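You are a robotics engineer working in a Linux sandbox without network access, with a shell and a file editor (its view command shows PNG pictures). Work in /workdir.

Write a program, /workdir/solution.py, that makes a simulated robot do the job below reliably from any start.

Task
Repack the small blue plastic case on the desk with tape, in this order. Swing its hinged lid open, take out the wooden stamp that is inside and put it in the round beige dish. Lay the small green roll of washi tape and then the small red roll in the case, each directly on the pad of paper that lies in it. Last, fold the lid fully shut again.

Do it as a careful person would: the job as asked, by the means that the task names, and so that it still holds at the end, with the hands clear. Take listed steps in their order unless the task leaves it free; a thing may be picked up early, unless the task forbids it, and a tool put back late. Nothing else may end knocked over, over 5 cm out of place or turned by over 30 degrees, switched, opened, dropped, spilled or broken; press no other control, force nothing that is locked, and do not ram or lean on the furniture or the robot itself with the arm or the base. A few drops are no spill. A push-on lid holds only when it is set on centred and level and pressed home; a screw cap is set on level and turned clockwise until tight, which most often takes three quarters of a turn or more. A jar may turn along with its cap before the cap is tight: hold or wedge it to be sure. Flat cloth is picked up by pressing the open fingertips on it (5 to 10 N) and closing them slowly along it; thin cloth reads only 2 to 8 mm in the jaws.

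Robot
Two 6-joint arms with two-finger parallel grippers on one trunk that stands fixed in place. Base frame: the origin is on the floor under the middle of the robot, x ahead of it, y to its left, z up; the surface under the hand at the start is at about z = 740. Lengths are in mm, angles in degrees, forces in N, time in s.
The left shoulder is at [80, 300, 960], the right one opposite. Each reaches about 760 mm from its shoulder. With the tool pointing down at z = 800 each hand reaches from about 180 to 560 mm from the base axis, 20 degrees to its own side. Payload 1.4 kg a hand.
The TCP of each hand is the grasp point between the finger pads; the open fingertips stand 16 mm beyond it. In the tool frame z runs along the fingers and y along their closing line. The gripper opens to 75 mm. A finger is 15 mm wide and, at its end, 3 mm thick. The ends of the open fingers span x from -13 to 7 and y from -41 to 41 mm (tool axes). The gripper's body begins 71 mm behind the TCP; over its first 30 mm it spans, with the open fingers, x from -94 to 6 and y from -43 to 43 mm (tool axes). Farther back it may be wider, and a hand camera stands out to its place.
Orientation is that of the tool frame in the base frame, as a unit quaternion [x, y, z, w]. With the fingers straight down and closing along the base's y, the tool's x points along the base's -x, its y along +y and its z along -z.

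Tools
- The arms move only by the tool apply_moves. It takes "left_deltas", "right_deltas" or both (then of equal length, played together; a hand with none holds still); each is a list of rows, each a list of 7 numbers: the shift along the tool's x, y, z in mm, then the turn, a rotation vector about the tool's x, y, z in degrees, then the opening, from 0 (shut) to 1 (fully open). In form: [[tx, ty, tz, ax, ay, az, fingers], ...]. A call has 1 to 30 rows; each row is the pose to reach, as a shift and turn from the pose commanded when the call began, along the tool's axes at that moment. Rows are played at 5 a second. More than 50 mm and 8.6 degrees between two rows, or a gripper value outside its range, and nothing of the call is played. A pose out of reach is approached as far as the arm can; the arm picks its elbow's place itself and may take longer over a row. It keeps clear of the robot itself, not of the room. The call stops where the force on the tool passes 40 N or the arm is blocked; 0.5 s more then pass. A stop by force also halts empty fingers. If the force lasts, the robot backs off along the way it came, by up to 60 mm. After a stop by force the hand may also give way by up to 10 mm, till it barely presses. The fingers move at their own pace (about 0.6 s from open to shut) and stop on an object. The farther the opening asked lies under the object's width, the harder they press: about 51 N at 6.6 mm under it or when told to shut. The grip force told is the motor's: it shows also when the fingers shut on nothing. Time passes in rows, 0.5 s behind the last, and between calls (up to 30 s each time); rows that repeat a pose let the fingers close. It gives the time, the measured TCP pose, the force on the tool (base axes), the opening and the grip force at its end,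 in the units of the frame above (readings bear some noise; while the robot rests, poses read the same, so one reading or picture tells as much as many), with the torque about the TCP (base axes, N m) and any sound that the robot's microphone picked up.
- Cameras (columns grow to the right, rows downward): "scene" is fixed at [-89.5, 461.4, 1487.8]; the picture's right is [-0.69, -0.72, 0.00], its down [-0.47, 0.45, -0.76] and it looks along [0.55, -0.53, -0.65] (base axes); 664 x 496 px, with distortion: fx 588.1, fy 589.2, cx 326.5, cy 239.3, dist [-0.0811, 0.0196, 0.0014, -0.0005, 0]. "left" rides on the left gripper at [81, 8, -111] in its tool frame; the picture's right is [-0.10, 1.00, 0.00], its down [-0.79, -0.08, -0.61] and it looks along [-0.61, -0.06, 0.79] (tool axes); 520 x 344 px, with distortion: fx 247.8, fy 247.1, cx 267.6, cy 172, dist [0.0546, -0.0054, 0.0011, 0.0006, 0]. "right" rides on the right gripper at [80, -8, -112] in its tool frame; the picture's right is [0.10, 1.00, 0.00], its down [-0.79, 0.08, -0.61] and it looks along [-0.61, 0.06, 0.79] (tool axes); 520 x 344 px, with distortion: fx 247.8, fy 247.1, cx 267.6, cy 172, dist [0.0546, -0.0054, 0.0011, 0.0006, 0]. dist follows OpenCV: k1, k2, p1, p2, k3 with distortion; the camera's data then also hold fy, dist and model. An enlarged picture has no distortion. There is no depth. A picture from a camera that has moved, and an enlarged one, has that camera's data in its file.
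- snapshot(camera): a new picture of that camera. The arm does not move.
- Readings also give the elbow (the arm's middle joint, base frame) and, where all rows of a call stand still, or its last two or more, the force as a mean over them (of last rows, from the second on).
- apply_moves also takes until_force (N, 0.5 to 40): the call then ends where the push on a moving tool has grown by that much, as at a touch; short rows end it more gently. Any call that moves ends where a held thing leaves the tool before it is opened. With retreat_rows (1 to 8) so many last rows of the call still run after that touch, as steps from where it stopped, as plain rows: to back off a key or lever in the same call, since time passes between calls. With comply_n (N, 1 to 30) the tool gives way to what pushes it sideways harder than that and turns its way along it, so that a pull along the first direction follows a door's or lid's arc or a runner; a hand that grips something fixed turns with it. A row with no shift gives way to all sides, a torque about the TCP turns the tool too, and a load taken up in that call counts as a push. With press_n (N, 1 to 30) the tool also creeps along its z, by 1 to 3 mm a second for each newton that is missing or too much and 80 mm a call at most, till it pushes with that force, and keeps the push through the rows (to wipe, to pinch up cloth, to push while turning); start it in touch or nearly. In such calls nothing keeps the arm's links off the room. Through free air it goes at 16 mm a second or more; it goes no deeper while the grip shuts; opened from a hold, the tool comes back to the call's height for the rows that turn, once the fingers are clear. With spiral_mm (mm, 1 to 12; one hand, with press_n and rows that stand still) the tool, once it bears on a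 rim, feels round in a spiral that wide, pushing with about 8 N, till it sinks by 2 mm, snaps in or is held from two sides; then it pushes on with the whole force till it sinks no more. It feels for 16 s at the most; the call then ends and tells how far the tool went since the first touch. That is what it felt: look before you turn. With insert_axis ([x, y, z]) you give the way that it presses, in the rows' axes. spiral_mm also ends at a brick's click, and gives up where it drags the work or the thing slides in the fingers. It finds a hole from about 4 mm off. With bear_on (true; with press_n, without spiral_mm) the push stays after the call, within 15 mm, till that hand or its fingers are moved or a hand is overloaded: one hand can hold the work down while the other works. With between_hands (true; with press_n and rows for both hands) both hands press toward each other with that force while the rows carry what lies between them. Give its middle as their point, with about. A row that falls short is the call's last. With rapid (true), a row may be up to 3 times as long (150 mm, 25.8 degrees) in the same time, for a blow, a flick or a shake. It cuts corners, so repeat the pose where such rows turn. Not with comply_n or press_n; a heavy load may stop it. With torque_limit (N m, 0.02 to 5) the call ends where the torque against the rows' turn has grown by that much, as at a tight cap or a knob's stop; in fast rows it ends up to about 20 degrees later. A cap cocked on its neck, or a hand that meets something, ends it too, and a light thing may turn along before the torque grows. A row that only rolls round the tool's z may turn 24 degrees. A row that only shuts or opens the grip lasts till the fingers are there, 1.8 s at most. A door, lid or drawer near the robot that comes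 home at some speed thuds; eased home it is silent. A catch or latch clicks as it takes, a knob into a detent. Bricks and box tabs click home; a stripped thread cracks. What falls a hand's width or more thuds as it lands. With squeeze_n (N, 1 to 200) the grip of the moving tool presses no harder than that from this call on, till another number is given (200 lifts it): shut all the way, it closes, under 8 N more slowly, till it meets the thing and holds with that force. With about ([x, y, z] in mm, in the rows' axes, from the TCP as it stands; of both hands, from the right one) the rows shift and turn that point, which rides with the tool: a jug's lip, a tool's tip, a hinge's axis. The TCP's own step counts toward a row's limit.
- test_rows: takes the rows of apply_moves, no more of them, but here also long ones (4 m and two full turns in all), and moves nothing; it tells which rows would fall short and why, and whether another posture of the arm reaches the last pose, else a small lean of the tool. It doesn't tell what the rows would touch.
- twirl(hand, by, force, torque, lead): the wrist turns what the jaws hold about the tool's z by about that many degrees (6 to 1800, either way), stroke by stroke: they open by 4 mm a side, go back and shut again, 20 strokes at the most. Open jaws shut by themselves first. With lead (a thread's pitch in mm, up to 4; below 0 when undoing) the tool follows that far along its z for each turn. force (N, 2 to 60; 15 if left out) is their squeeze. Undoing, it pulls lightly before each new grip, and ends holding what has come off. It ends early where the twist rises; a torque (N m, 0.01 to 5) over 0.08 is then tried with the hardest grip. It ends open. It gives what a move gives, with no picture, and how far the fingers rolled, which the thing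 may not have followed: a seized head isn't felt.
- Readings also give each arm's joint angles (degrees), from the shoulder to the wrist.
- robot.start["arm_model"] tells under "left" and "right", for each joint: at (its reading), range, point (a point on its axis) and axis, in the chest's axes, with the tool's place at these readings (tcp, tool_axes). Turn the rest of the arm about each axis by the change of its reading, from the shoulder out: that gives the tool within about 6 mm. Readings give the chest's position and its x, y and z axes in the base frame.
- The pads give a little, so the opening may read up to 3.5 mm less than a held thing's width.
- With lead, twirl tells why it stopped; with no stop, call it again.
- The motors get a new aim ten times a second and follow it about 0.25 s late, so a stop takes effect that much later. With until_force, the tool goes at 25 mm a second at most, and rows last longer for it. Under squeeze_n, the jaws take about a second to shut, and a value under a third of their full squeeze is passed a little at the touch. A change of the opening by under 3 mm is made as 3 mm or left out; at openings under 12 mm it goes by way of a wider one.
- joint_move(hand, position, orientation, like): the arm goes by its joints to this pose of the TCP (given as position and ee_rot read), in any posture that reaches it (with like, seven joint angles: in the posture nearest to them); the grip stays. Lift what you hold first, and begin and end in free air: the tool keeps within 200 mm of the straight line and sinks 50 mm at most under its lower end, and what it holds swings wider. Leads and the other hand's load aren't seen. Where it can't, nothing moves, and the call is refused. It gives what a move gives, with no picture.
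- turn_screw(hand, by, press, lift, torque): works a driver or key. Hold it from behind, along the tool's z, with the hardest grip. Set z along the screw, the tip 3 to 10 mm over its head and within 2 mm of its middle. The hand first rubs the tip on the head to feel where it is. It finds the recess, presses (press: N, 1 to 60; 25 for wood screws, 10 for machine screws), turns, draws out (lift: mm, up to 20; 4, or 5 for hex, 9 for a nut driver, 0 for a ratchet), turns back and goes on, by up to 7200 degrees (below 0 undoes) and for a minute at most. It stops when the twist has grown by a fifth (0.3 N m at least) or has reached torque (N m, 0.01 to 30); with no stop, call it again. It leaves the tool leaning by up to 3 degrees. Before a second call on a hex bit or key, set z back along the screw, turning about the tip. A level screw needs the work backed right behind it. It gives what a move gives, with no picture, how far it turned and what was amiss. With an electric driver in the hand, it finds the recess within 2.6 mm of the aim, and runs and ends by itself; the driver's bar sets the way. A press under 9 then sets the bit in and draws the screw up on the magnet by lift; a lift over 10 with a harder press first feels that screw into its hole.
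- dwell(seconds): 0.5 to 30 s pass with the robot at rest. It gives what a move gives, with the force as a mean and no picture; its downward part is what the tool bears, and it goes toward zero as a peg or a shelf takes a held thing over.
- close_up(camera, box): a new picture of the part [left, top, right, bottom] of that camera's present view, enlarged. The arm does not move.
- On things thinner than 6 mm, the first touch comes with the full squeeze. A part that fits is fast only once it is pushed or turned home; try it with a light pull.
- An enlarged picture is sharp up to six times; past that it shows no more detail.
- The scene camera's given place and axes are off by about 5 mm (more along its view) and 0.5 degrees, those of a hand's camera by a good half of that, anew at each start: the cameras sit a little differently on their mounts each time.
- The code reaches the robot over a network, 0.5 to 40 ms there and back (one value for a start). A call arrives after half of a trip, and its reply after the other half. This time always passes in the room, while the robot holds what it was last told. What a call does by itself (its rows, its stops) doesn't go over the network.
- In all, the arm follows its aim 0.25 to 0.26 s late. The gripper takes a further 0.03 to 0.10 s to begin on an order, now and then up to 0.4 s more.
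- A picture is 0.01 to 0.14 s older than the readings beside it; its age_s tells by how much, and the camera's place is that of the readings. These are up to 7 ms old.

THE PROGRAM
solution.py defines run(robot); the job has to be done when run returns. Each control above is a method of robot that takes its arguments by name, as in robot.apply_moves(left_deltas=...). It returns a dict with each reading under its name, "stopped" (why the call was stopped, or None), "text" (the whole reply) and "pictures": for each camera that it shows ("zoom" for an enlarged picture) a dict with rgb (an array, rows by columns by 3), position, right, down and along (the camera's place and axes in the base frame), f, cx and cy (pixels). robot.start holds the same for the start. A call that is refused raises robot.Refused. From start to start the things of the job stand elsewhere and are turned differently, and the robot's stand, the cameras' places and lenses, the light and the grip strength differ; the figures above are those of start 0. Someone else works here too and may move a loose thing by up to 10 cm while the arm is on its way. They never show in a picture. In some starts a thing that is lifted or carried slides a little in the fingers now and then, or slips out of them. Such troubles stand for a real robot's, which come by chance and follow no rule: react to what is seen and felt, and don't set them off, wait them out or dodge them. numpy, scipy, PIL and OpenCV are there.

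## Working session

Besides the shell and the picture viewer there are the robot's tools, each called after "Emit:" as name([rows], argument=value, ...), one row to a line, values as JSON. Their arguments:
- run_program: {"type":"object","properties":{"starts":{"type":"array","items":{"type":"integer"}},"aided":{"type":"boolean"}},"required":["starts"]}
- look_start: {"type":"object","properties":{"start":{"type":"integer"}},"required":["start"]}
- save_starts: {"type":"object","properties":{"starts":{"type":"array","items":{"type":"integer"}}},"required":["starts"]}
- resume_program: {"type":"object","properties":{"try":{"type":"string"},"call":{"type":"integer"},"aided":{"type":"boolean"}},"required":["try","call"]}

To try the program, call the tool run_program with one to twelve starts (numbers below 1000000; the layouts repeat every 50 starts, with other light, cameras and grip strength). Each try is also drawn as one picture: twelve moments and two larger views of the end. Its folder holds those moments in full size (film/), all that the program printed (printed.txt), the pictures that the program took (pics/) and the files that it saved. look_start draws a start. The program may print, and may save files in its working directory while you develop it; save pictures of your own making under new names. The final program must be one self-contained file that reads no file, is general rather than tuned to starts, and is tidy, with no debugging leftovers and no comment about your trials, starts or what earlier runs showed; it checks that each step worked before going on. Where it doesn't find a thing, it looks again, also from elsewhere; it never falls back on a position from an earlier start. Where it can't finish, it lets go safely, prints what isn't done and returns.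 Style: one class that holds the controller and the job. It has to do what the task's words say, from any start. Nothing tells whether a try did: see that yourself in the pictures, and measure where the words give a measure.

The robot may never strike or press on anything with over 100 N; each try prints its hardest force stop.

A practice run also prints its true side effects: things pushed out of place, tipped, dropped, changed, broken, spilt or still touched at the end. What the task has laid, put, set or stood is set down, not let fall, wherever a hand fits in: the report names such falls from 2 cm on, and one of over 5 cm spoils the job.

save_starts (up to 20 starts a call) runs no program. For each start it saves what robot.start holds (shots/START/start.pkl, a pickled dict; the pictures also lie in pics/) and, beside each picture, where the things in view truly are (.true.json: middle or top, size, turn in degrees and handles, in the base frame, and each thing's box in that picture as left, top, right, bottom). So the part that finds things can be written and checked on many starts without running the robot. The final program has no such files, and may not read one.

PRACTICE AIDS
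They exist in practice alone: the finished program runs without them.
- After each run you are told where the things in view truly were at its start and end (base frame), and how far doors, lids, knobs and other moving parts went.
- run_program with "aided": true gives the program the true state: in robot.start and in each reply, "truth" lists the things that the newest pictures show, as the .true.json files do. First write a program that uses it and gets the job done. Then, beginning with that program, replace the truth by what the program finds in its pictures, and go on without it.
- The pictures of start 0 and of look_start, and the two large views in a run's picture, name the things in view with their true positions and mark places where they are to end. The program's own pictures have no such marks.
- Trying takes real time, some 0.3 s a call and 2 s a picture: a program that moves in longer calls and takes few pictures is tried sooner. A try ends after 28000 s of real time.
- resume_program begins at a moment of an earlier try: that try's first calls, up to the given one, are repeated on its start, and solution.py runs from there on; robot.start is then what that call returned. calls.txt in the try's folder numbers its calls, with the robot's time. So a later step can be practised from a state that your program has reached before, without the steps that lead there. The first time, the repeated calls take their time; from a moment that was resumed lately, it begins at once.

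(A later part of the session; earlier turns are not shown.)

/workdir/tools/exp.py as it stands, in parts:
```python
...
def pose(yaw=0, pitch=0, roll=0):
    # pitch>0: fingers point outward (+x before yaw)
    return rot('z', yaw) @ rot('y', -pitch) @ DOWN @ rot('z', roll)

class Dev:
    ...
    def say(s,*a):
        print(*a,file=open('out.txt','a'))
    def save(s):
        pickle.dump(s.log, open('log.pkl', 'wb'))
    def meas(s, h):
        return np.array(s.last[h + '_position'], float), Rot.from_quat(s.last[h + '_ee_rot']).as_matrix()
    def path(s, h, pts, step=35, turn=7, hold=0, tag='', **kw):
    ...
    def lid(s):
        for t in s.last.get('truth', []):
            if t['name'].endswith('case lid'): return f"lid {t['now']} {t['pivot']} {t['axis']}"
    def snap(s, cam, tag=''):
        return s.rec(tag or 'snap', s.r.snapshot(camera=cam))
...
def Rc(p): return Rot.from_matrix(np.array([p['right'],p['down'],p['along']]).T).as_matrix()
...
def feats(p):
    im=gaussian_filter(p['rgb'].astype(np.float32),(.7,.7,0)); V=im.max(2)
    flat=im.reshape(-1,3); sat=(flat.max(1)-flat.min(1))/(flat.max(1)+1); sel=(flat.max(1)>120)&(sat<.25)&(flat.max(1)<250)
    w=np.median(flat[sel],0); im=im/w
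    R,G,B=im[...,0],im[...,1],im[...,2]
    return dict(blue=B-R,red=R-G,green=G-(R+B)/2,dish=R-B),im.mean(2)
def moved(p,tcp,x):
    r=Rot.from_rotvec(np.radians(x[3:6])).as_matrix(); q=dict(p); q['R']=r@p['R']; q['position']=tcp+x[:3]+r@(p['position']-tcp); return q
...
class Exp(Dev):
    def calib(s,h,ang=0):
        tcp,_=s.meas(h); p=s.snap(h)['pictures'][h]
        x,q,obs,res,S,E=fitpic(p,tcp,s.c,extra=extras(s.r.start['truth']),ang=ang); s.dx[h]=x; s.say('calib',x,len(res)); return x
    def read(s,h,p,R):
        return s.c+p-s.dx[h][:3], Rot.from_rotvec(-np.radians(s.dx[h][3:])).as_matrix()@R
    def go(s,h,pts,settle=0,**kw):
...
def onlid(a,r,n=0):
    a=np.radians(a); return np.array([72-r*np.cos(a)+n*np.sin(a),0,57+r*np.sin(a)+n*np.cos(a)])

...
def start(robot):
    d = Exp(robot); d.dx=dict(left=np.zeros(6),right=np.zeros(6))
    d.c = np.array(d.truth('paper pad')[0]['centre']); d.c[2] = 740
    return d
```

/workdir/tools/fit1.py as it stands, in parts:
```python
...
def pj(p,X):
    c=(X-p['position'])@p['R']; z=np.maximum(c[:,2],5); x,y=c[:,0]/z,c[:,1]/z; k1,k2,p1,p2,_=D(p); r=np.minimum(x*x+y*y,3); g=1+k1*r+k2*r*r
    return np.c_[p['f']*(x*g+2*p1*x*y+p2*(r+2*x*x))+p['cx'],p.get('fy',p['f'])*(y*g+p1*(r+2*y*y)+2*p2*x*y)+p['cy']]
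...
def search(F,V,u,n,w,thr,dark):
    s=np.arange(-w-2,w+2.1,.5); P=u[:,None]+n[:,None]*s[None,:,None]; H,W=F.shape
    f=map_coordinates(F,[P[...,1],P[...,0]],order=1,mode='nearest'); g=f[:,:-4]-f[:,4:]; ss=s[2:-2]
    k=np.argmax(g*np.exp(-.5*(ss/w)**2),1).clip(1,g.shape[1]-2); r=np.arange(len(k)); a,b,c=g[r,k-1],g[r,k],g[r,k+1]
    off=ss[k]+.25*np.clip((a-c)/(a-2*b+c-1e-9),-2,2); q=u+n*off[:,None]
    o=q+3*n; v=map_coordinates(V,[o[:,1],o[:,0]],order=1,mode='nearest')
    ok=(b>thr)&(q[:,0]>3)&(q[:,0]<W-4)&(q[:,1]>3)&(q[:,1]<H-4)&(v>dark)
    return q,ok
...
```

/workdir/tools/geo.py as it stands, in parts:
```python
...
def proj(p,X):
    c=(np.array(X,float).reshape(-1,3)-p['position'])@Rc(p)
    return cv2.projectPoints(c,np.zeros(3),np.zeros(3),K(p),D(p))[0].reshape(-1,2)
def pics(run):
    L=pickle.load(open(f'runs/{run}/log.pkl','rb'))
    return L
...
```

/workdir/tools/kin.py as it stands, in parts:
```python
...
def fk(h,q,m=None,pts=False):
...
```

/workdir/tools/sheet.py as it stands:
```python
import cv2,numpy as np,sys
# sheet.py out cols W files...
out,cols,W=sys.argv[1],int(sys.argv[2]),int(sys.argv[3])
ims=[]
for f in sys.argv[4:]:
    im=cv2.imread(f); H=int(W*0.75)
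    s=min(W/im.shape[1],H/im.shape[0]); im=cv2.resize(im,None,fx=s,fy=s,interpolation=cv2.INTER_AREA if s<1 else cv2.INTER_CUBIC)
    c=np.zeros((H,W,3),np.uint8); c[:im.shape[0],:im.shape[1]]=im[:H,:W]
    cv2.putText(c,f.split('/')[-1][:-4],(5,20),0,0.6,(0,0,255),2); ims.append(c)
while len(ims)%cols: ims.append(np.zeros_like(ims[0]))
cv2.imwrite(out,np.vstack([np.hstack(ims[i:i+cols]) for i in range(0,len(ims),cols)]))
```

```bash
cd /workdir; R=$(ls -d runs/* | tail -1); cat $R/out.txt; python3 tools/sheet.py view/m.png 4 495 $(ls $R/pics/*.png | grep -v 000_ | tail -12)
```

```text
 r 2.5 cmd [350. -40. 870.] err [-3.3 -2.7  0. ] F [-3.2, -1.9, -0.5] w 75.0 0.0 lid -0.0 [532.0, 20.0, 797.0] [0.0, 1.0, 0.0]
      at [-113.3  -62.7  130. ] want [-110  -60  130]
calib [-4.4 -5.3  2.  -0.4 -0.9  0.8] 194
 r 5.6 cmd [409. -90. 788.] err [1.7 0.3 3.9] F [1.2, -0.2, 2.5] w 0.0 37.0 lid -0.0 [532.0, 20.0, 797.0] [0.0, 1.0, 0.0]
      at [ -53.3 -114.7   53.9] want [ -55 -115   50]
 l 8.7 cmd [350.  20. 840.] err [ 0.  -1.1  4.1] F [1.0, -0.4, 1.0] w 60.1 0.0 lid -0.0 [532.0, 20.0, 797.0] [0.0, 1.0, 0.0]
      at [-110.    -1.1  104.1] want [-110    0  100]
calib [-10.2  -5.1   4.8  -1.3  -2.2   1.7] 229
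 l 10.1 cmd [370.  25. 810.] err [-3.3  2.7  1.4] F [-2.6, 2.3, 1.2] w 60.1 0.1 lid -0.0 [532.0, 20.0, 797.0] [0.0, 1.0, 0.0]
      at [-103.3    2.7   76.4] want [-100    0   75]
calib [-11.   -6.    4.3  -1.2  -2.4   1.4] 173
 l 11.4 cmd [376.  26. 794.] err [-2.5  0.8  1.8] F [-2.8, 3.6, 0.7] w 60.1 0.0 lid -0.0 [532.0, 20.0, 797.0] [0.0, 1.0, 0.0]
settle l 12.3 cmd [379.  25. 792.] err [-2.9  0.5  2.1] F [-3.0, 1.9, 1.9] w 60.1 0.1 lid -0.0 [532.0, 20.0, 797.0] [0.0, 1.0, 0.0]
      at [-95.4  -0.4  58.2] want [-95   0  58]
 l 13.6 cmd [386.  26. 794.] err [-5.6  0.1  1.1] F [-4.0, 2.6, 0.7] w 60.1 0.0 lid -0.0 [534.0, 20.0, 797.0] [0.0, 1.0, 0.0]
settle l 14.5 cmd [391.  26. 793.] err [-4.6  0.9  1.3] F [-4.1, 3.5, 0.4] w 60.1 0.0 lid 0.0 [541.0, 20.0, 797.0] [0.0, 1.0, 0.0]
      at [-84.5   0.7  58.1] want [-85.5   0.   58. ]
 l 16.9 cmd [391.  26. 793.] err [-4.1  0.8  1.6] F [-2.3, 0.6, 0.4] w 39.3 36.3 lid -0.0 [542.0, 20.0, 797.0] [0.0, 1.0, 0.0]
 r 18.4 cmd [409. -75. 786.] err [-3.4 -2.   0.1] F [-4.5, -3.6, 2.6] w 0.0 36.7 lid -0.0 [542.0, 20.0, 797.0] [0.0, 1.0, 0.0]
      at [ -58.4 -102.    48.1] want [ -55. -100.   48.]
   left [-2.3, 0.9, 0.9] [387.0, 26.6, 794.1]
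 r 19.5 cmd [409. -65. 786.] err [-0.5 -8.3 -2.4] F [-2.3, -3.7, 2.0] w 0.0 36.8 lid -0.0 [542.0, 20.0, 797.0] [0.0, 1.0, 0.0]
      at [-55.5 -98.3  45.6] want [-55. -90.  48.]
   left [-1.9, 0.0, 1.8] [387.2, 26.7, 794.0]
 r 20.6 cmd [409. -55. 786.] err [  0.2 -13.7  -5.3] F [-3.5, -5.7, 0.9] w 0.0 36.9 lid -0.0 [545.0, 25.0, 797.0] [-0.01, 1.0, 0.0]
      at [-54.8 -93.7  42.7] want [-55. -80.  48.]
   left [-1.7, 1.4, 1.0] [388.7, 28.7, 794.1]
 r 21.7 cmd [409. -45. 786.] err [  4.5 -20.   -5.7] F [-1.8, -6.9, 1.7] w 0.0 37.0 lid -0.0 [546.0, 30.0, 797.0] [-0.01, 1.0, 0.0]
      at [-50.5 -90.   42.3] want [-55. -70.  48.]
   left [-1.4, 2.8, 1.4] [390.0, 31.3, 794.0]
 l 23.2 cmd [386.  26. 799.] err [ 1.   8.1 -4.4] F [0.8, 2.8, -1.8] w 39.3 36.3 lid 0.0 [543.0, 34.0, 798.0] [-0.02, 1.0, 0.01]
      at [-84.4   8.1  59.1] want [-85.4   0.   63.5]
lid 0.0 [543.0, 34.0, 798.0] [-0.02, 1.0, 0.01] [-3.5, -5.4, 1.1] [-0.3, -0.16, -0.01]
 l 24.6 cmd [386.  26. 805.] err [-2.9 11.8 -5.4] F [-2.3, 4.8, -1.7] w 39.3 36.5 lid 0.0 [540.0, 39.0, 800.0] [-0.03, 1.0, 0.04]
      at [-87.9  11.8  63.6] want [-85.   0.  69.]
lid 0.0 [540.0, 39.0, 800.0] [-0.03, 1.0, 0.04] [-4.2, -5.4, 1.6] [-0.19, -0.19, 0.06]
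 l 25.9 cmd [386.  26. 810.] err [-4.  13.8 -5.2] F [-2.1, 3.8, -0.9] w 39.5 36.8 lid 0.0 [539.0, 41.0, 800.0] [-0.03, 1.0, 0.04]
      at [-88.5  13.8  69.2] want [-84.5   0.   74.5]
lid 0.0 [539.0, 41.0, 800.0] [-0.03, 1.0, 0.04] [-3.6, -4.3, 0.9] [-0.09, -0.1, 0.07]
 l 27.2 cmd [387.  26. 816.] err [-4.4 14.4 -5.9] F [-3.6, 4.3, -1.4] w 39.5 37.0 lid 0.0 [539.0, 42.0, 801.0] [-0.03, 1.0, 0.05]
      at [-88.2  14.4  74. ] want [-83.8   0.   79.9]
lid 0.0 [539.0, 42.0, 801.0] [-0.03, 1.0, 0.05] [-3.6, -5.1, 0.7] [-0.14, -0.13, 0.09]
 l 28.5 cmd [388.  26. 821.] err [-4.6 15.  -6.8] F [-3.2, 4.0, -2.1] w 39.5 36.2 lid 0.0 [540.0, 43.0, 801.0] [-0.03, 1.0, 0.05]
      at [-87.5  15.   78.5] want [-82.9   0.   85.3]
lid 0.0 [540.0, 43.0, 801.0] [-0.03, 1.0, 0.05] [-3.2, -4.0, 1.2] [-0.12, -0.14, 0.04]
 l 30.1 cmd [390.  26. 829.] err [-6.5 15.9 -6.5] F [-3.8, 5.4, -1.4] w 39.5 36.2 lid 0.0 [539.0, 44.0, 801.0] [-0.02, 1.0, 0.06]
      at [-87.7  15.9  86.9] want [-81.2   0.   93.4]
lid 0.0 [539.0, 44.0, 801.0] [-0.02, 1.0, 0.06] [-2.5, -3.9, 1.8] [-0.11, -0.1, 0.08]
 l 31.6 cmd [392.  26. 837.] err [-7.2 17.1 -6.1] F [-3.6, 5.1, -2.5] w 39.5 36.6 lid 0.0 [539.0, 46.0, 801.0] [-0.02, 1.0, 0.07]
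      at [-86.3  17.1  95.2] want [-79.1   0.  101.4]
lid 0.0 [539.0, 46.0, 801.0] [-0.02, 1.0, 0.07] [-2.9, -4.1, 0.9] [-0.07, -0.09, 0.06]
 l 33.3 cmd [395.  26. 847.] err [-8.8 18.3 -7.1] F [-5.0, 6.2, -2.8] w 39.5 36.2 lid 0.0 [539.0, 47.0, 801.0] [-0.02, 1.0, 0.08]
      at [-84.4  18.3 104.7] want [-75.7   0.  111.8]
lid 0.0 [539.0, 47.0, 801.0] [-0.02, 1.0, 0.08] [-2.2, -3.8, 1.2] [0.02, -0.07, 0.08]
```

View /workdir/view/m.png

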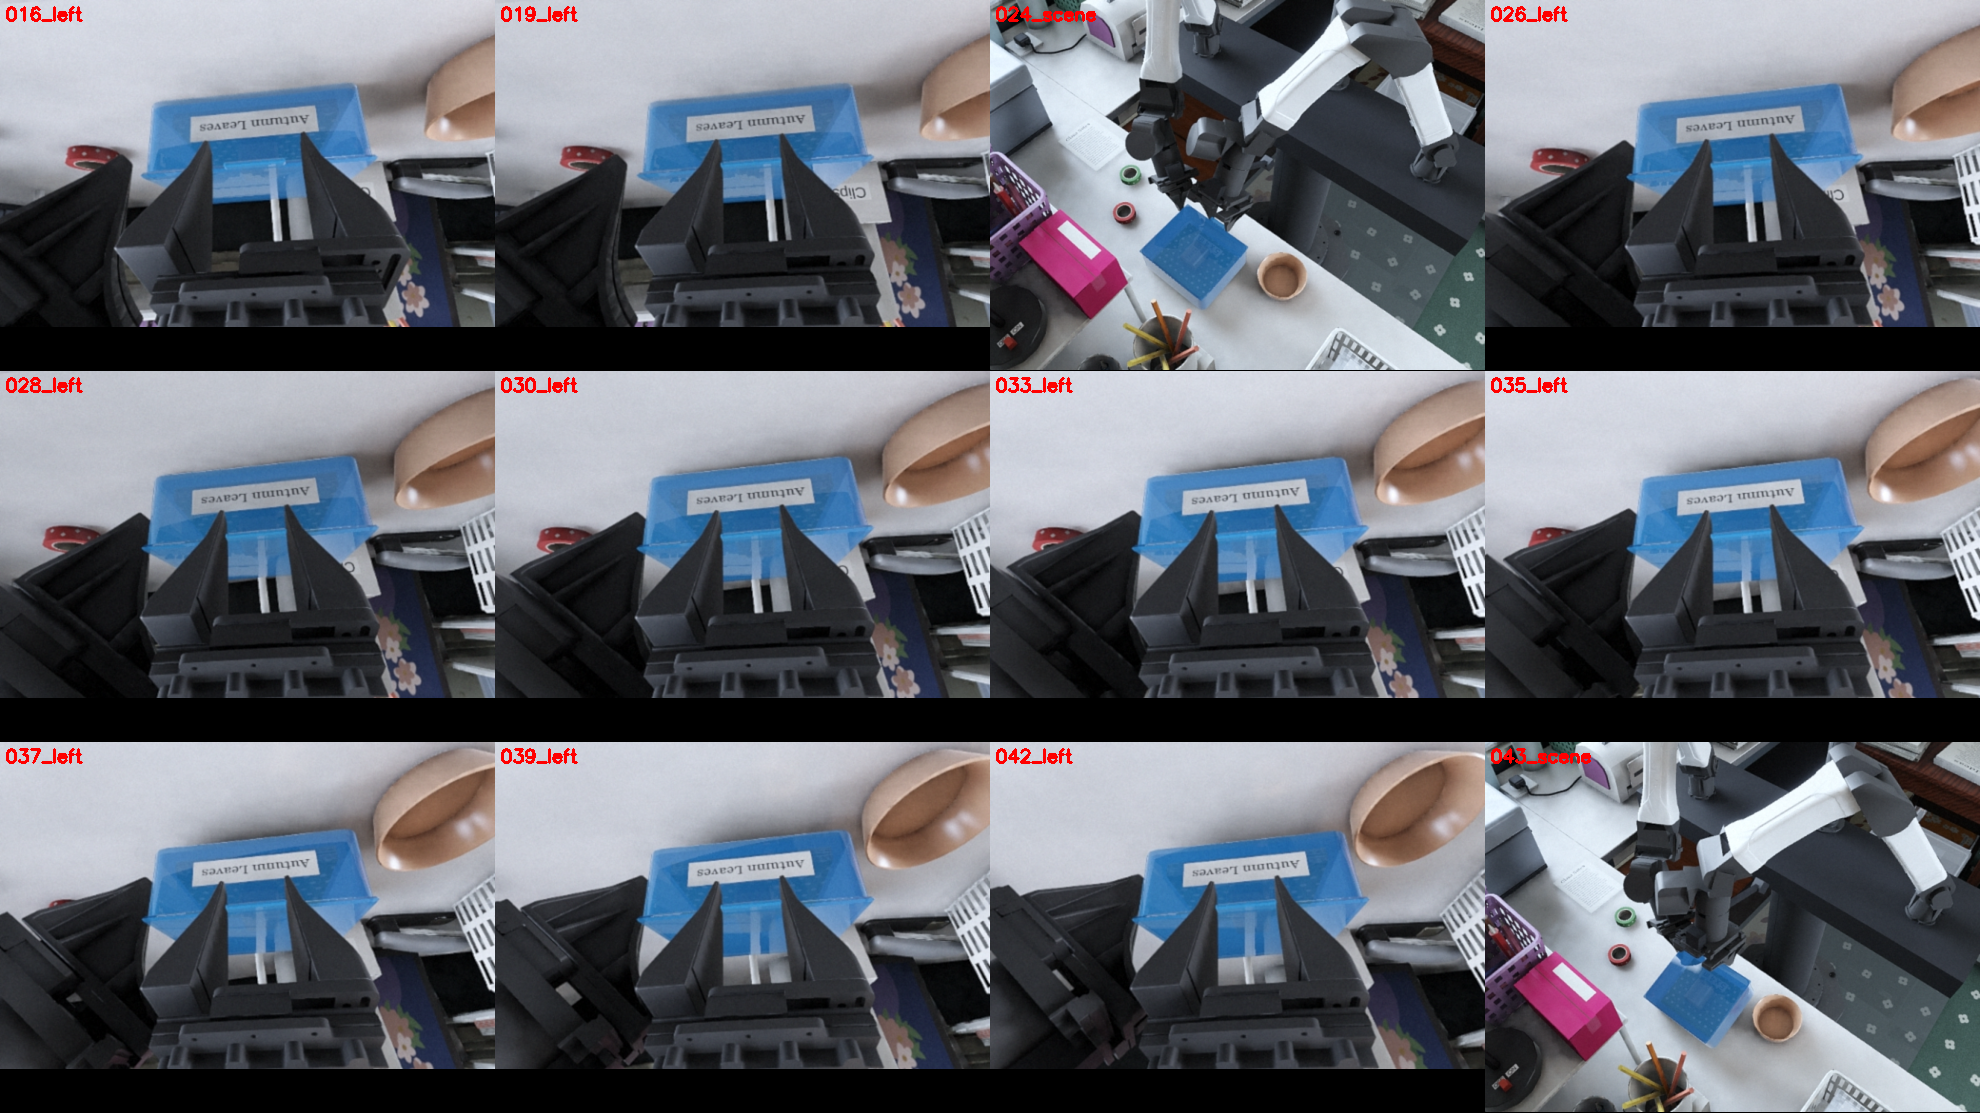

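```bash
cd /workdir; python3 - <<'E'
import sys; sys.path.insert(0,'tools')
from geo import *
ims=[]
for s in range(30):
    d=pickle.load(open(f'shots/{s}/start.pkl','rb'))
    for h in('left','right'):
        p=d['pictures'][h]; R=Rot.from_quat(d[h+'_ee_rot']).as_matrix(); t=np.array(d[h+'_position'])
        if s<5: print(s,h,R.T@(p['position']-t),(R.T@p['along']*100),R.T@p['right']*100,p['f'],p['fy'],p['cx'],p['cy'],p['dist'][0])
        if s in(0,3,9,12):
            im=cv2.resize(cv2.convertScaleAbs(p['rgb'][110:230,170:370,::-1],alpha=1.2),None,fx=4.5,fy=4.5,interpolation=cv2.INTER_CUBIC)
            for X in([7,37.5,16],[7,40.5,16],[-7,37.5,16],[-20,37.5,-4],[-33,37.5,-24],[8,44,-4]):
                for sg in(1,-1):
                    u=(proj(p,t+R@(np.array(X)*[1,sg,1]))[0]-[170,110]+.5)*4.5; cv2.circle(im,tuple(u.astype(int)),3,(0,0,255),-1)
            ims.append(im)
cv2.imwrite('view/m.png',cv2.resize(np.vstack([np.hstack(ims[i:i+2]) for i in range(0,8,2)]),None,fx=.8,fy=.8))
E
```

```text
0 left [  82.2    8.1 -110.7] [-60.8  -6.2  79.1] [-10.   99.5   0.1] 247.8 247.1 267.6 172.0 0.0546
0 right [  81.5   -8.9 -111.8] [-60.8   5.8  79.2] [ 9.5 99.5  0.1] 247.8 247.1 267.6 172.0 0.0546
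1 left [  80.8    6.9 -111.9] [-60.9  -5.9  79.1] [-9.8 99.5 -0.1] 247.8 247.1 267.6 172.0 0.0546
1 right [  79.7   -9.3 -111.7] [-60.9   6.1  79.1] [ 9.9 99.5 -0.1] 247.8 247.1 267.6 172.0 0.0546
2 left [  80.6    7.4 -111.8] [-61.  -6.  79.] [-9.7 99.5  0. ] 247.8 247.1 267.6 172.0 0.0546
2 right [  80.2   -9.3 -111.8] [-61.   6.  79.] [ 9.7 99.5 -0.1] 247.8 247.1 267.6 172.0 0.0546
3 left [  79.9    8.5 -111.8] [-61.   -6.1  79. ] [-9.9 99.5  0.1] 247.8 247.1 267.6 172.0 0.0546
3 right [  80.4   -6.3 -111.6] [-61.    5.9  79. ] [ 9.8 99.5  0.2] 247.8 247.1 267.6 172.0 0.0546
4 left [  80.9    8.2 -111.9] [-60.9  -6.1  79.1] [-9.6 99.5  0.2] 247.8 247.1 267.6 172.0 0.0546
4 right [  81.    -7.8 -111.7] [-60.8   5.9  79.2] [ 9.9 99.5  0.2] 247.8 247.1 267.6 172.0 0.0546
```

View /workdir/view/m.png

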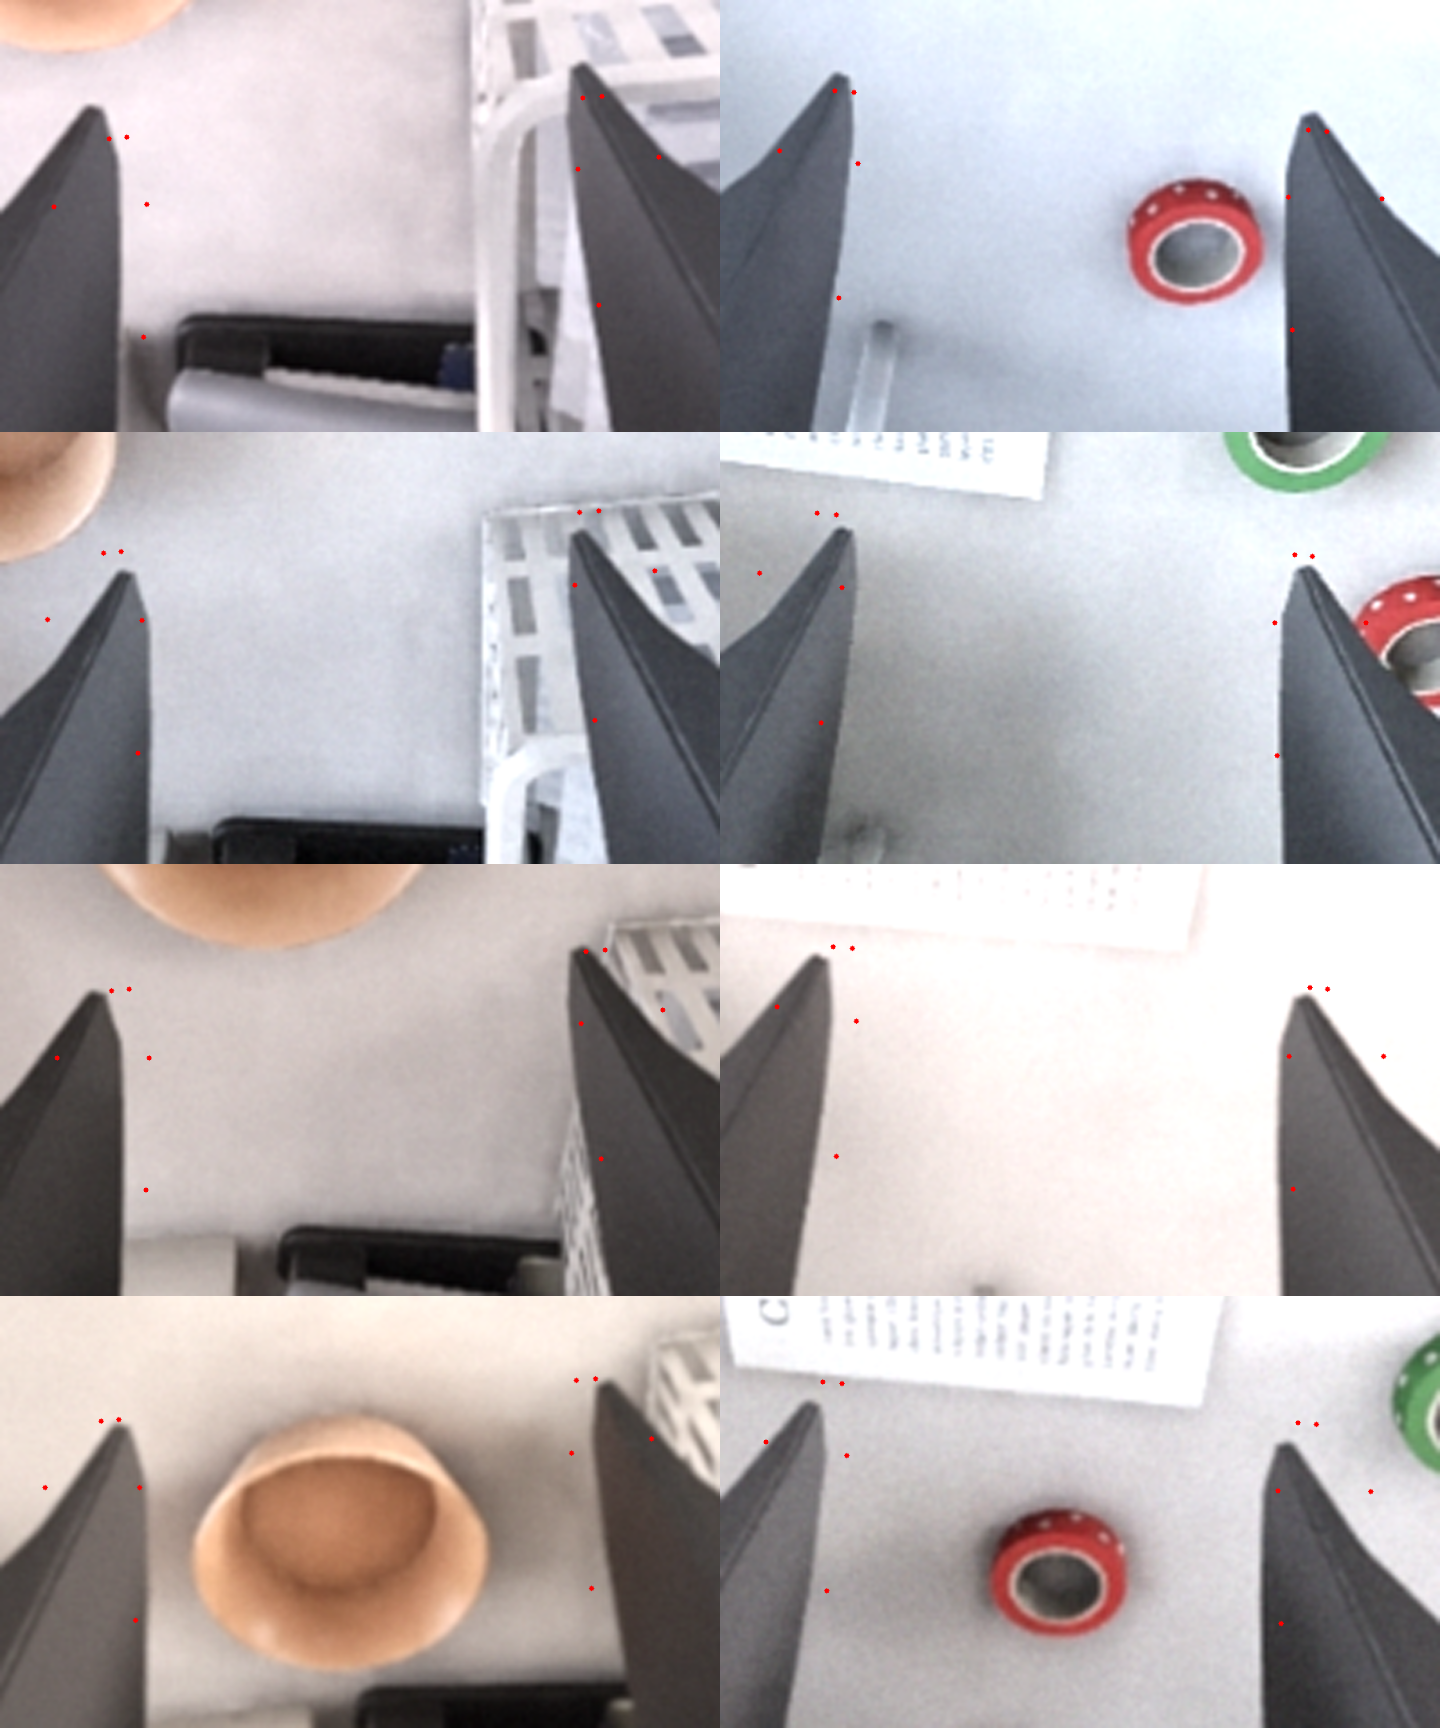

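```bash
cd /workdir; cat > tools/fingfit.py <<'E'
import sys; sys.path.insert(0,'/workdir/tools')
from fit1 import *
from scipy.sparse import lil_matrix
# outline of the finger's end, as a chain from the outer side over the tip to the inner side; y is measured from the pad
def chain(v,w,sg):
    xo,to,xa,ta,xc,xd=v
    P=np.array([[xo,to,0],[xa,ta,16],[xa,0,16],[xc,0,16],[xd,0,-4]],float); P[:,1]=sg*(P[:,1]+w/2); return P
SEG=[(0,1,8),(1,2,2),(2,3,5),(3,4,10)]
def samples(P):
    S=[];Dn=[]
    for i,j,n in SEG:
        for t in np.linspace(.15,.85,n) if n>2 else (.35,.65): S.append(P[i]*(1-t)+P[j]*t); Dn.append(P[j]-P[i])
    return np.array(S),np.array(Dn)
data=[]
for s in range(30):
    d=pickle.load(open(f'shots/{s}/start.pkl','rb'))
    for h in('left','right'):
        p=dict(d['pictures'][h]); R=Rot.from_quat(d[h+'_ee_rot']).as_matrix(); t=np.array(d[h+'_position'])
        p['R']=R.T@Rc(p); p['position']=R.T@(p['position']-t)
        g=gaussian_filter(p['rgb'].astype(np.float32).max(2),.7)/255
        data.append((p,-g,d[h+'_width'],h,s))
v=np.array([8,6.5,7,2.5,-6,-19.]); X=np.zeros((len(data),3))
def shift(p,x): q=dict(p); q['position']=p['position']+x; return q
def observe(i,w):
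    p,F,wd,h,s=data[i]; q=shift(p,X[i]); o=[]
    for sg in(1,-1):
        S,Dn=samples(chain(v,wd,sg)); u=pj(q,S); d=pj(q,S+.01*Dn)-u; n=np.c_[d[:,1],-d[:,0]]*-sg; n/=np.linalg.norm(n,axis=1)[:,None]
        e,ok=search(F,np.ones_like(F),u,n,w,.08,0); o.append((e,n,ok))
    return o
def res(i,o,v,x):
    p,F,wd,h,s=data[i]; q=shift(p,x)
    return np.concatenate([((pj(q,samples(chain(v,wd,sg))[0])-e)*n).sum(1)[ok] for sg,(e,n,ok) in zip((1,-1),o)])
for i in range(len(data)):
    for w in(16,12,8,4,2):
        o=observe(i,w); X[i]=least_squares(lambda x:np.r_[res(i,o,v,x),x/4*w/4],X[i],loss='cauchy',f_scale=w/4).x
for it in range(3):
    O=[observe(i,2) for i in range(len(data))]
    def f(z): return np.concatenate([res(i,O[i],z[:6],z[6+3*i:9+3*i]) for i in range(len(data))]+[z[6:]/3*.3])
    s=least_squares(f,np.r_[v,X.ravel()],loss='cauchy',f_scale=.5,max_nfev=8); v=s.x[:6]; X=s.x[6:].reshape(-1,3); print(v,np.median(abs(s.fun)))
print('mean',X[0::2].mean(0),X[1::2].mean(0),'std',X.std(0)); print(X[[0,1,6,7,8,9,42,43]]); print([sum(k[2].sum() for k in o) for o in O])
E
time python3 tools/fingfit.py
```

```text
[  6.2   5.1   5.9   2.7  -5.6 -22.3] 0.10607770209916134
[  6.3   5.2   5.9   2.7  -5.2 -22.3] 0.1004169248069837
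[  6.3   5.2   5.9   2.7  -5.3 -22.3] 0.09392002422946433
mean [-0.6  1.   1.5] [0.4 0.5 0.5] std [2.8 1.8 2.7]
[[-7.4  2.4  0.3]
 [-2.7  1.  -2.5]
 [ 5.   0.2 -3.9]
 [ 2.8 -2.1 -2.8]
 [-0.6  2.3  3.7]
 [-1.4 -0.5  1.4]
 [-0.5  0.8  1.9]
 [ 3.9  1.9 -0.6]]
[np.int64(50), np.int64(50), np.int64(50), np.int64(50), np.int64(50), np.int64(50), np.int64(50), np.int64(50), np.int64(50), np.int64(50), np.int64(50), np.int64(50), np.int64(50), np.int64(49), np.int64(50), np.int64(50), np.int64(50), np.int64(50), np.int64(50), np.int64(50), np.int64(50), np.int64(50), np.int64(50), np.int64(50), np.int64(50), np.int64(50), np.int64(50), np.int64(45), np.int64(50), np.int64(50), np.int64(49), np.int64(50), np.int64(50), np.int64(50), np.int64(50), np.int64(49), np.int64(50), np.int64(50), np.int64(50), np.int64(50), np.int64(50), np.int64(50), np.int64(50), np.int64(50), np.int64(50), np.int64(50), np.int64(50), np.int64(50), np.int64(50), np.int64(50), np.int64(50), np.int64(50), np.int64(50), np.int64(42), np.int64(50), np.int64(50), np.int64(50), np.int64(50), np.int64(50), np.int64(49)]
real	0m47.098s
user	0m49.723s
sys	0m0.230s
```

```bash
cd /workdir; python3 - <<'E'
b=open('tools/exp.py').read()
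b=b.replace("""        tcp,_=s.meas(h); p=s.snap(h)['pictures'][h]
""","""        tcp,R=s.meas(h); p=dict(s.snap(h)['pictures'][h]); p['position']=p['position']+R@s.mount[h]
""")
b=b.replace("    return d\n","    d.mount={h:mount(robot.start,h) for h in('left','right')}; d.say(d.mount)\n    return d\n")
b+='''
def mount(d,h):
    p=dict(d['pictures'][h]); R=Rot.from_quat(d[h+'_ee_rot']).as_matrix(); t=np.array(d[h+'_position'])
    p['R']=R.T@Rc(p); p['position']=R.T@(p['position']-t); F=-gaussian_filter(p['rgb'].astype(np.float32).max(2),.7)/255
    S=[];Dn=[];G=[]
    for sg in(1,-1):
        P=np.array([[6.3,5.2,0],[5.9,2.7,16],[5.9,0,16],[-5.3,0,16],[-22.3,0,-4]]); P[:,1]=sg*(P[:,1]+d[h+'_width']/2)
        for i,n in enumerate((8,2,5,10)):
            for t in np.linspace(.15,.85,n) if n>2 else (.35,.65): S.append(P[i]*(1-t)+P[i+1]*t); Dn.append(P[i+1]-P[i]); G.append(-sg)
    S,Dn,G=map(np.array,(S,Dn,G)); x=np.zeros(3)
    for w in(16,12,8,4,2):
        u=pj(p,S-x); dd=pj(p,S-x+.01*Dn)-u; n=np.c_[dd[:,1],-dd[:,0]]*G[:,None]; n/=np.linalg.norm(n,axis=1)[:,None]
        e,ok=search(F,np.ones_like(F),u,n,w,.08,0)
        x=least_squares(lambda x:np.r_[((pj(p,S-x)-e)*n).sum(1)[ok],x*w/16],x,loss='cauchy',f_scale=w/4).x
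    return x
'''
open('tools/exp.py','w').write(b)
E
cat tools/exp.py > solution.py; cat >> solution.py <<'E'
def run(robot):
    d = start(robot)
    h='left'; R=pose(0,30)
    d.go(h,[([-110,40,150],pose(-20,20)),([-110,0,105],R,0.8)],hold=2); d.calib(h)
    d.go(h,[([-95,0,85],R,0.8)],hold=2); d.calib(h)
    P=np.array([-85.,0,65])
    d.go(h,[(P+[-1,0,13],R,0.8)],hold=2,settle=3); d.snap(h)
    p=d.cmd[h][0]; d.path(h,[(p+[0,0,-13],None)],hold=2,step=4); d.say('at',d.meas(h)[0]+d.dx[h][:3]-d.c); d.snap(h)
    p=d.cmd[h][0]; d.path(h,[(p,None,0.)],hold=4,squeeze_n=10); d.snap(h)
    for a in (3,6,9,12,16,20):
        d.path(h,[(p+onlid(a,146)-onlid(0,146),None,0.)],step=3,hold=1); d.snap(h); d.say(d.lid(),d.last['left_moment'])
    d.snap('scene')
    d.save()
E
```

```text
(no output)
```

Emit:
run_program(starts=[3], aided=true)

```text
start 3: the program ran to its end; ended at 20 s after 24 calls; force stops 0; side effects: project case was pushed out of place; project case lid is still touched; picture: runs/009_start3/film.png
truly, at the start (base frame, mm): autumn leaves project case lid middle [459.0, 20.0, 798.0], turned to -0.0 degrees (shut 0.0, open 170.0); rubber stamp middle [460.0, 20.0, 771.0], turned -180.0 degrees; sorting dish middle [399.0, 187.0, 758.0], turned 163.0 degrees; washi tape middle [410.0, -233.0, 747.0], turned -90.0 degrees; paper pad middle [460.0, 20.0, 750.0], turned -90.0 degrees; washi tape middle [489.0, -167.0, 747.0], turned 136.0 degrees; class card middle [400.0, -380.0, 741.0], turned -180.0 degrees; sequin packet middle [536.0, 435.0, 875.0], turned 179.0 degrees; sequin packet middle [532.0, 437.0, 846.0], turned 180.0 degrees; sequin packet middle [536.0, 436.0, 817.0], turned 178.0 degrees; basket middle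 [535.0, 440.0, 802.0], turned -90.0 degrees; sequin packet middle [531.0, 443.0, 788.0], turned -179.0 degrees; sequin packet middle [532.0, 439.0, 759.0], turned -178.0 degrees; stapler arm middle [635.0, 289.0, 781.0], turned to -0.0 degrees (shut 0.0, open 9.0); stapler middle [635.0, 290.0, 756.0], turned -100.0 degrees; coloured pencil middle [648.0, 164.0, 910.0], turned -176.0 degrees
truly, at the end (base frame, mm): autumn leaves project case lid middle [460.0, 22.0, 810.0], turned to 0.0 degrees (shut 0.0, open 170.0); rubber stamp middle [457.0, 22.0, 783.0], turned -179.0 degrees; sorting dish middle [399.0, 187.0, 758.0], turned 163.0 degrees; washi tape middle [410.0, -233.0, 747.0], turned -90.0 degrees; paper pad middle [453.0, 22.0, 763.0], turned -90.0 degrees; washi tape middle [489.0, -167.0, 747.0], turned 136.0 degrees; project case middle [456.0, 22.0, 781.0], turned -90.0 degrees; class card middle [400.0, -380.0, 741.0], turned -180.0 degrees; gel pen middle [666.0, -336.0, 1006.0], turned -177.0 degrees; gel pen middle [670.0, -300.0, 1006.0], turned 180.0 degrees; gel pen middle [670.0, -268.0, 1006.0], turned 180.0 degrees; coloured pencil middle [646.0, 148.0, 910.0], turned -117.0 degrees; coloured pencil middle [658.0, 140.0, 910.0], turned -56.0 degrees; gel pen middle [655.0, -159.0, 979.0], turned -31.0 degrees; gel pen middle [667.0, -190.0, 1006.0], turned -177.0 degrees; coloured pencil middle [648.0, 164.0, 910.0], turned -176.0 degrees
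truly, parts that move: autumn leaves project case lid turns from 0 (shut) to 170 (open) degrees: -0 at the start, -0 to -0 on the way, 0 at the end; stapler arm turns from 0 (shut) to 9 (open) degrees: -0 at the start, -0 to -0 on the way, -0 at the end
```

```bash
cd /workdir; R=$(ls -d runs/* | tail -1); cat $R/out.txt; python3 tools/sheet.py view/m.png 4 495 $(ls $R/pics/*.png | grep -v 000_ | tail -9 | head -8)
```

```text
{'left': array([ 5. ,  0.2, -4. ]), 'right': array([ 2.8, -2.1, -2.8])}
 l 3.2 cmd [350.  20. 845.] err [-0.5  0.8  5.1] F [0.9, 0.5, 1.2] w 60.1 0.0 lid -0.0 [532.0, 20.0, 797.0] [0.0, 1.0, 0.0]
      at [-110.5    0.8  110.1] want [-110    0  105]
calib [-3.7 -5.4  4.4 -1.  -2.3  1.8] 243
 l 4.4 cmd [369.  25. 821.] err [-4.4  4.3  1.1] F [-3.6, 2.5, 1.0] w 60.1 0.1 lid -0.0 [532.0, 20.0, 797.0] [0.0, 1.0, 0.0]
      at [-99.4   4.3  86.1] want [-95   0  85]
calib [-4.2 -6.2  3.9 -1.  -2.2  1.5] 230
 l 5.8 cmd [378.  26. 814.] err [-2.7  2.2  2. ] F [-6.1, 5.7, 0.2] w 60.1 0.0 lid -0.0 [532.0, 20.0, 797.0] [0.0, 1.0, 0.0]
settle l 6.7 cmd [381.  24. 812.] err [-2.3  1.4  2.6] F [-3.5, 3.0, 1.3] w 60.1 0.1 lid -0.0 [532.0, 20.0, 797.0] [0.0, 1.0, 0.0]
      at [-85.5  -0.8  78.5] want [-86.   0.  78.]
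 l 8.5 cmd [381.  24. 799.] err [-1.2  0.4  8.8] F [-1.2, 2.1, 4.2] w 60.1 0.2 lid -0.0 [532.0, 20.0, 797.0] [0.0, 1.0, 0.0]
at [-84.4  -1.8  71.7]
 l 11.4 cmd [381.  24. 799.] err [ 0.8 -0.   8.7] F [-2.4, 1.4, 3.2] w 39.7 10.9 lid -0.0 [535.0, 19.0, 797.0] [0.0, 1.0, 0.0]
 l 12.7 cmd [381.  24. 807.] err [ 0.5 -0.2  1.4] F [-2.7, 1.3, -0.2] w 39.7 11.0 lid 0.0 [535.0, 19.0, 797.0] [0.0, 1.0, 0.0]
lid 0.0 [535.0, 19.0, 797.0] [0.0, 1.0, 0.0] [-0.04, -0.14, 0.0]
 l 14.1 cmd [382.  24. 814.] err [-0.9 -0.1 -4.2] F [-1.3, 0.9, -2.3] w 39.7 10.7 lid 0.0 [534.0, 19.0, 797.0] [0.0, 1.0, 0.0]
lid 0.0 [534.0, 19.0, 797.0] [0.0, 1.0, 0.0] [-0.06, -0.1, 0.02]
 l 15.4 cmd [383.  24. 822.] err [-2.5  0.8 -9.3] F [1.2, -1.0, -3.2] w 39.7 11.1 lid 0.0 [532.0, 20.0, 798.0] [0.0, 1.0, 0.01]
lid 0.0 [532.0, 20.0, 798.0] [0.0, 1.0, 0.01] [-0.08, -0.1, 0.03]
 l 16.7 cmd [384.  24. 829.] err [ -5.8   2.5 -12.5] F [-0.3, 0.4, -4.2] w 39.7 11.1 lid 0.0 [530.0, 21.0, 798.0] [0.0, 1.0, 0.02]
lid 0.0 [530.0, 21.0, 798.0] [0.0, 1.0, 0.02] [-0.1, -0.01, 0.01]
 l 18.2 cmd [387.  24. 839.] err [ -5.9   2.8 -12.7] F [-0.7, -0.4, -3.5] w 39.7 11.3 lid 0.0 [531.0, 22.0, 797.0] [-0.01, 1.0, 0.01]
lid 0.0 [531.0, 22.0, 797.0] [-0.01, 1.0, 0.01] [-0.11, -0.09, 0.05]
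 l 19.8 cmd [390.  24. 849.] err [ -6.8   2.3 -13.6] F [1.4, -1.1, -4.4] w 39.7 10.4 lid 0.0 [532.0, 22.0, 796.0] [-0.01, 1.0, 0.0]
lid 0.0 [532.0, 22.0, 796.0] [-0.01, 1.0, 0.0] [-0.15, -0.05, 0.09]
```

View /workdir/view/m.png

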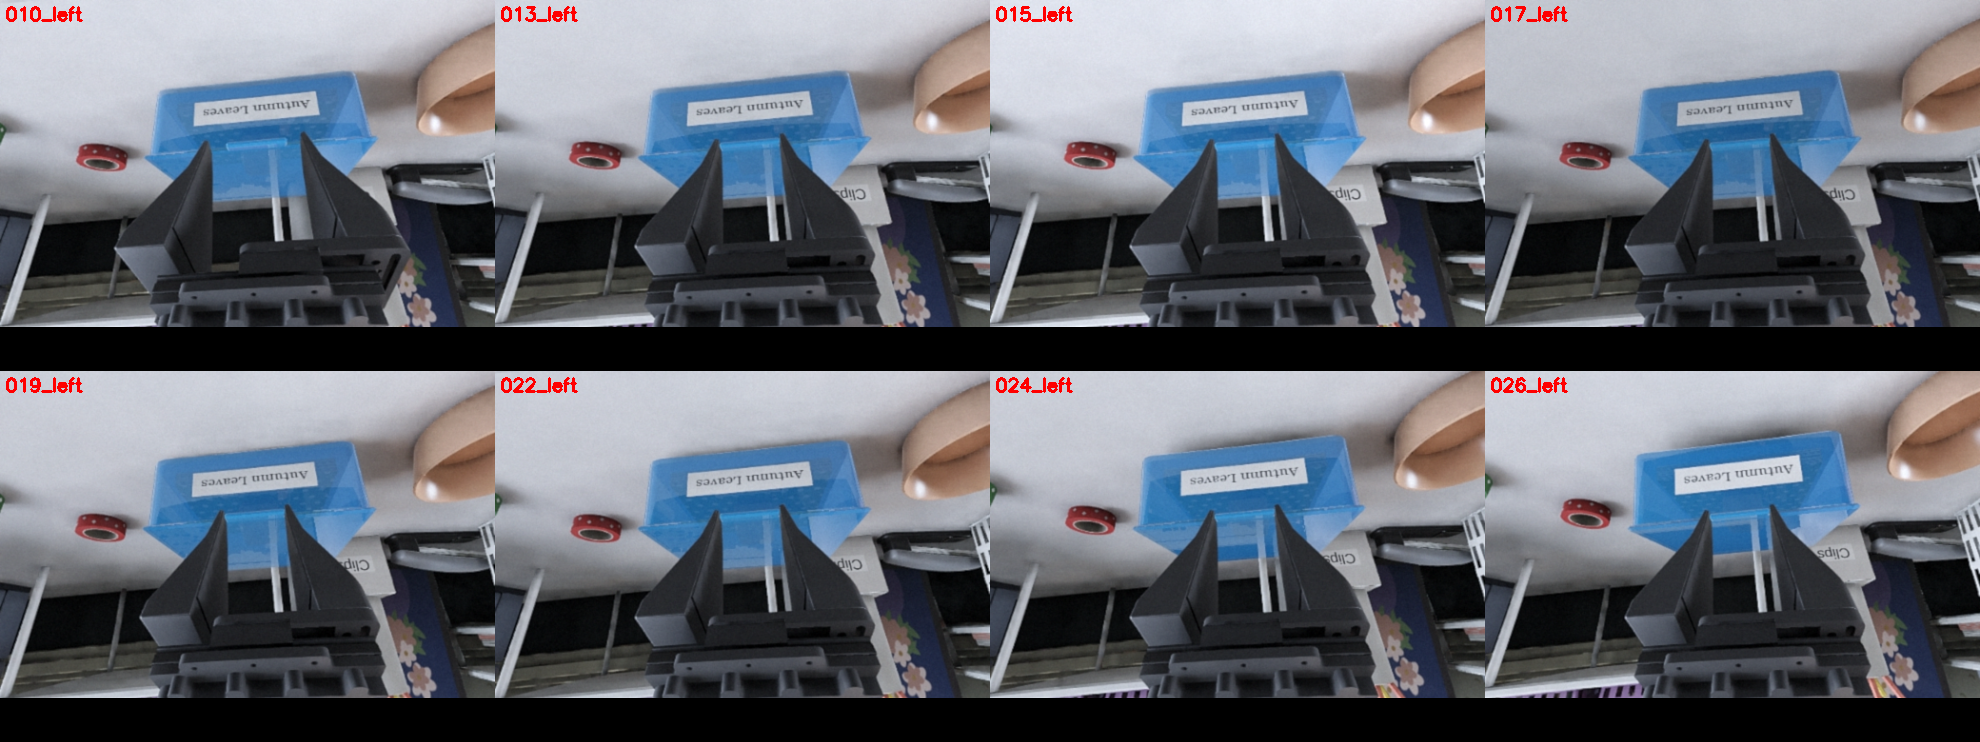

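```bash
cd /workdir; cat > tools/stiff.py <<'E'
import sys; sys.path.insert(0,'/workdir/tools')
from geo import *
import kin
def jac(h,q):
    p,R=kin.fk(h,q); Jm=np.zeros((6,6))
    for i in range(6):
        d=np.zeros(6); d[i]=1e-3; a,A=kin.fk(h,q+d); Jm[:,i]=np.r_[(a-p)/1000,Rot.from_matrix(A@R.T).as_rotvec()]/np.radians(1e-3)
    return Jm
T=[];Dq=[]
for run in sys.argv[1:]:
    L=pics(run)
    for tag,r in L[2:]:
        if 'cmd' not in r: continue
        for h in('left','right'):
            if h+"_mean force" not in r and run[:3]!='008': continue
            q=np.array(r[h+'_joint angles'])[kin.J]; Jm=jac(h,q); p,R=r['cmd'][h]
            e=np.r_[(p-r[h+'_position'])/1000,Rot.from_matrix(R@Rot.from_quat(r[h+'_ee_rot']).as_matrix().T).as_rotvec()]
            Dq.append(np.linalg.solve(Jm,e)); T.append(-Jm.T@np.r_[r[h+'_force'],r[h+'_moment']])
T=np.array(T);Dq=np.array(Dq); np.set_printoptions(precision=2)
for i in range(6):
    A=np.c_[Dq[:,i],np.ones(len(T))]; k=np.linalg.lstsq(A,T[:,i],rcond=None)[0]; print(i+1,k,'corr',np.corrcoef(Dq[:,i],T[:,i])[0,1].round(2),'tau range',T[:,i].min().round(2),T[:,i].max().round(2),'dq deg',np.degrees([Dq[:,i].min(),Dq[:,i].max()]))
E
python3 tools/stiff.py 008_start3 009_start3; python3 tools/stiff.py 006_start4
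```

```text
1 [55.49  0.13] corr 0.84 tau range -0.52 1.96 dq deg [-0.51  1.54]
2 [58.01 -0.55] corr 0.51 tau range -1.99 1.28 dq deg [-0.17  1.28]
3 [77.01 -0.34] corr 0.82 tau range -3.13 1.05 dq deg [-2.14  0.41]
4 [19.7  -0.38] corr 0.33 tau range -1.9 0.44 dq deg [-1.76  0.68]
5 [7.83 0.03] corr 0.8 tau range -0.46 0.2 dq deg [-2.9   0.51]
6 [-1.1   0.03] corr -0.1 tau range -0.13 0.24 dq deg [-0.39  0.75]
1 [21.04  0.02] corr 0.44 tau range -0.47 0.4 dq deg [-0.3   0.53]
2 [-34.74  -0.1 ] corr -0.78 tau range -0.96 0.41 dq deg [-0.92  0.81]
3 [126.52  -0.07] corr 0.79 tau range -2.04 2.21 dq deg [-1.08  1.01]
4 [-76.55  -0.26] corr -0.61 tau range -1.65 1.6 dq deg [-0.92  0.88]
5 [ 3.24 -0.  ] corr 0.17 tau range -0.19 0.21 dq deg [-0.47  0.69]
6 [10.99  0.  ] corr 0.6 tau range -0.28 0.22 dq deg [-0.64  0.57]
```

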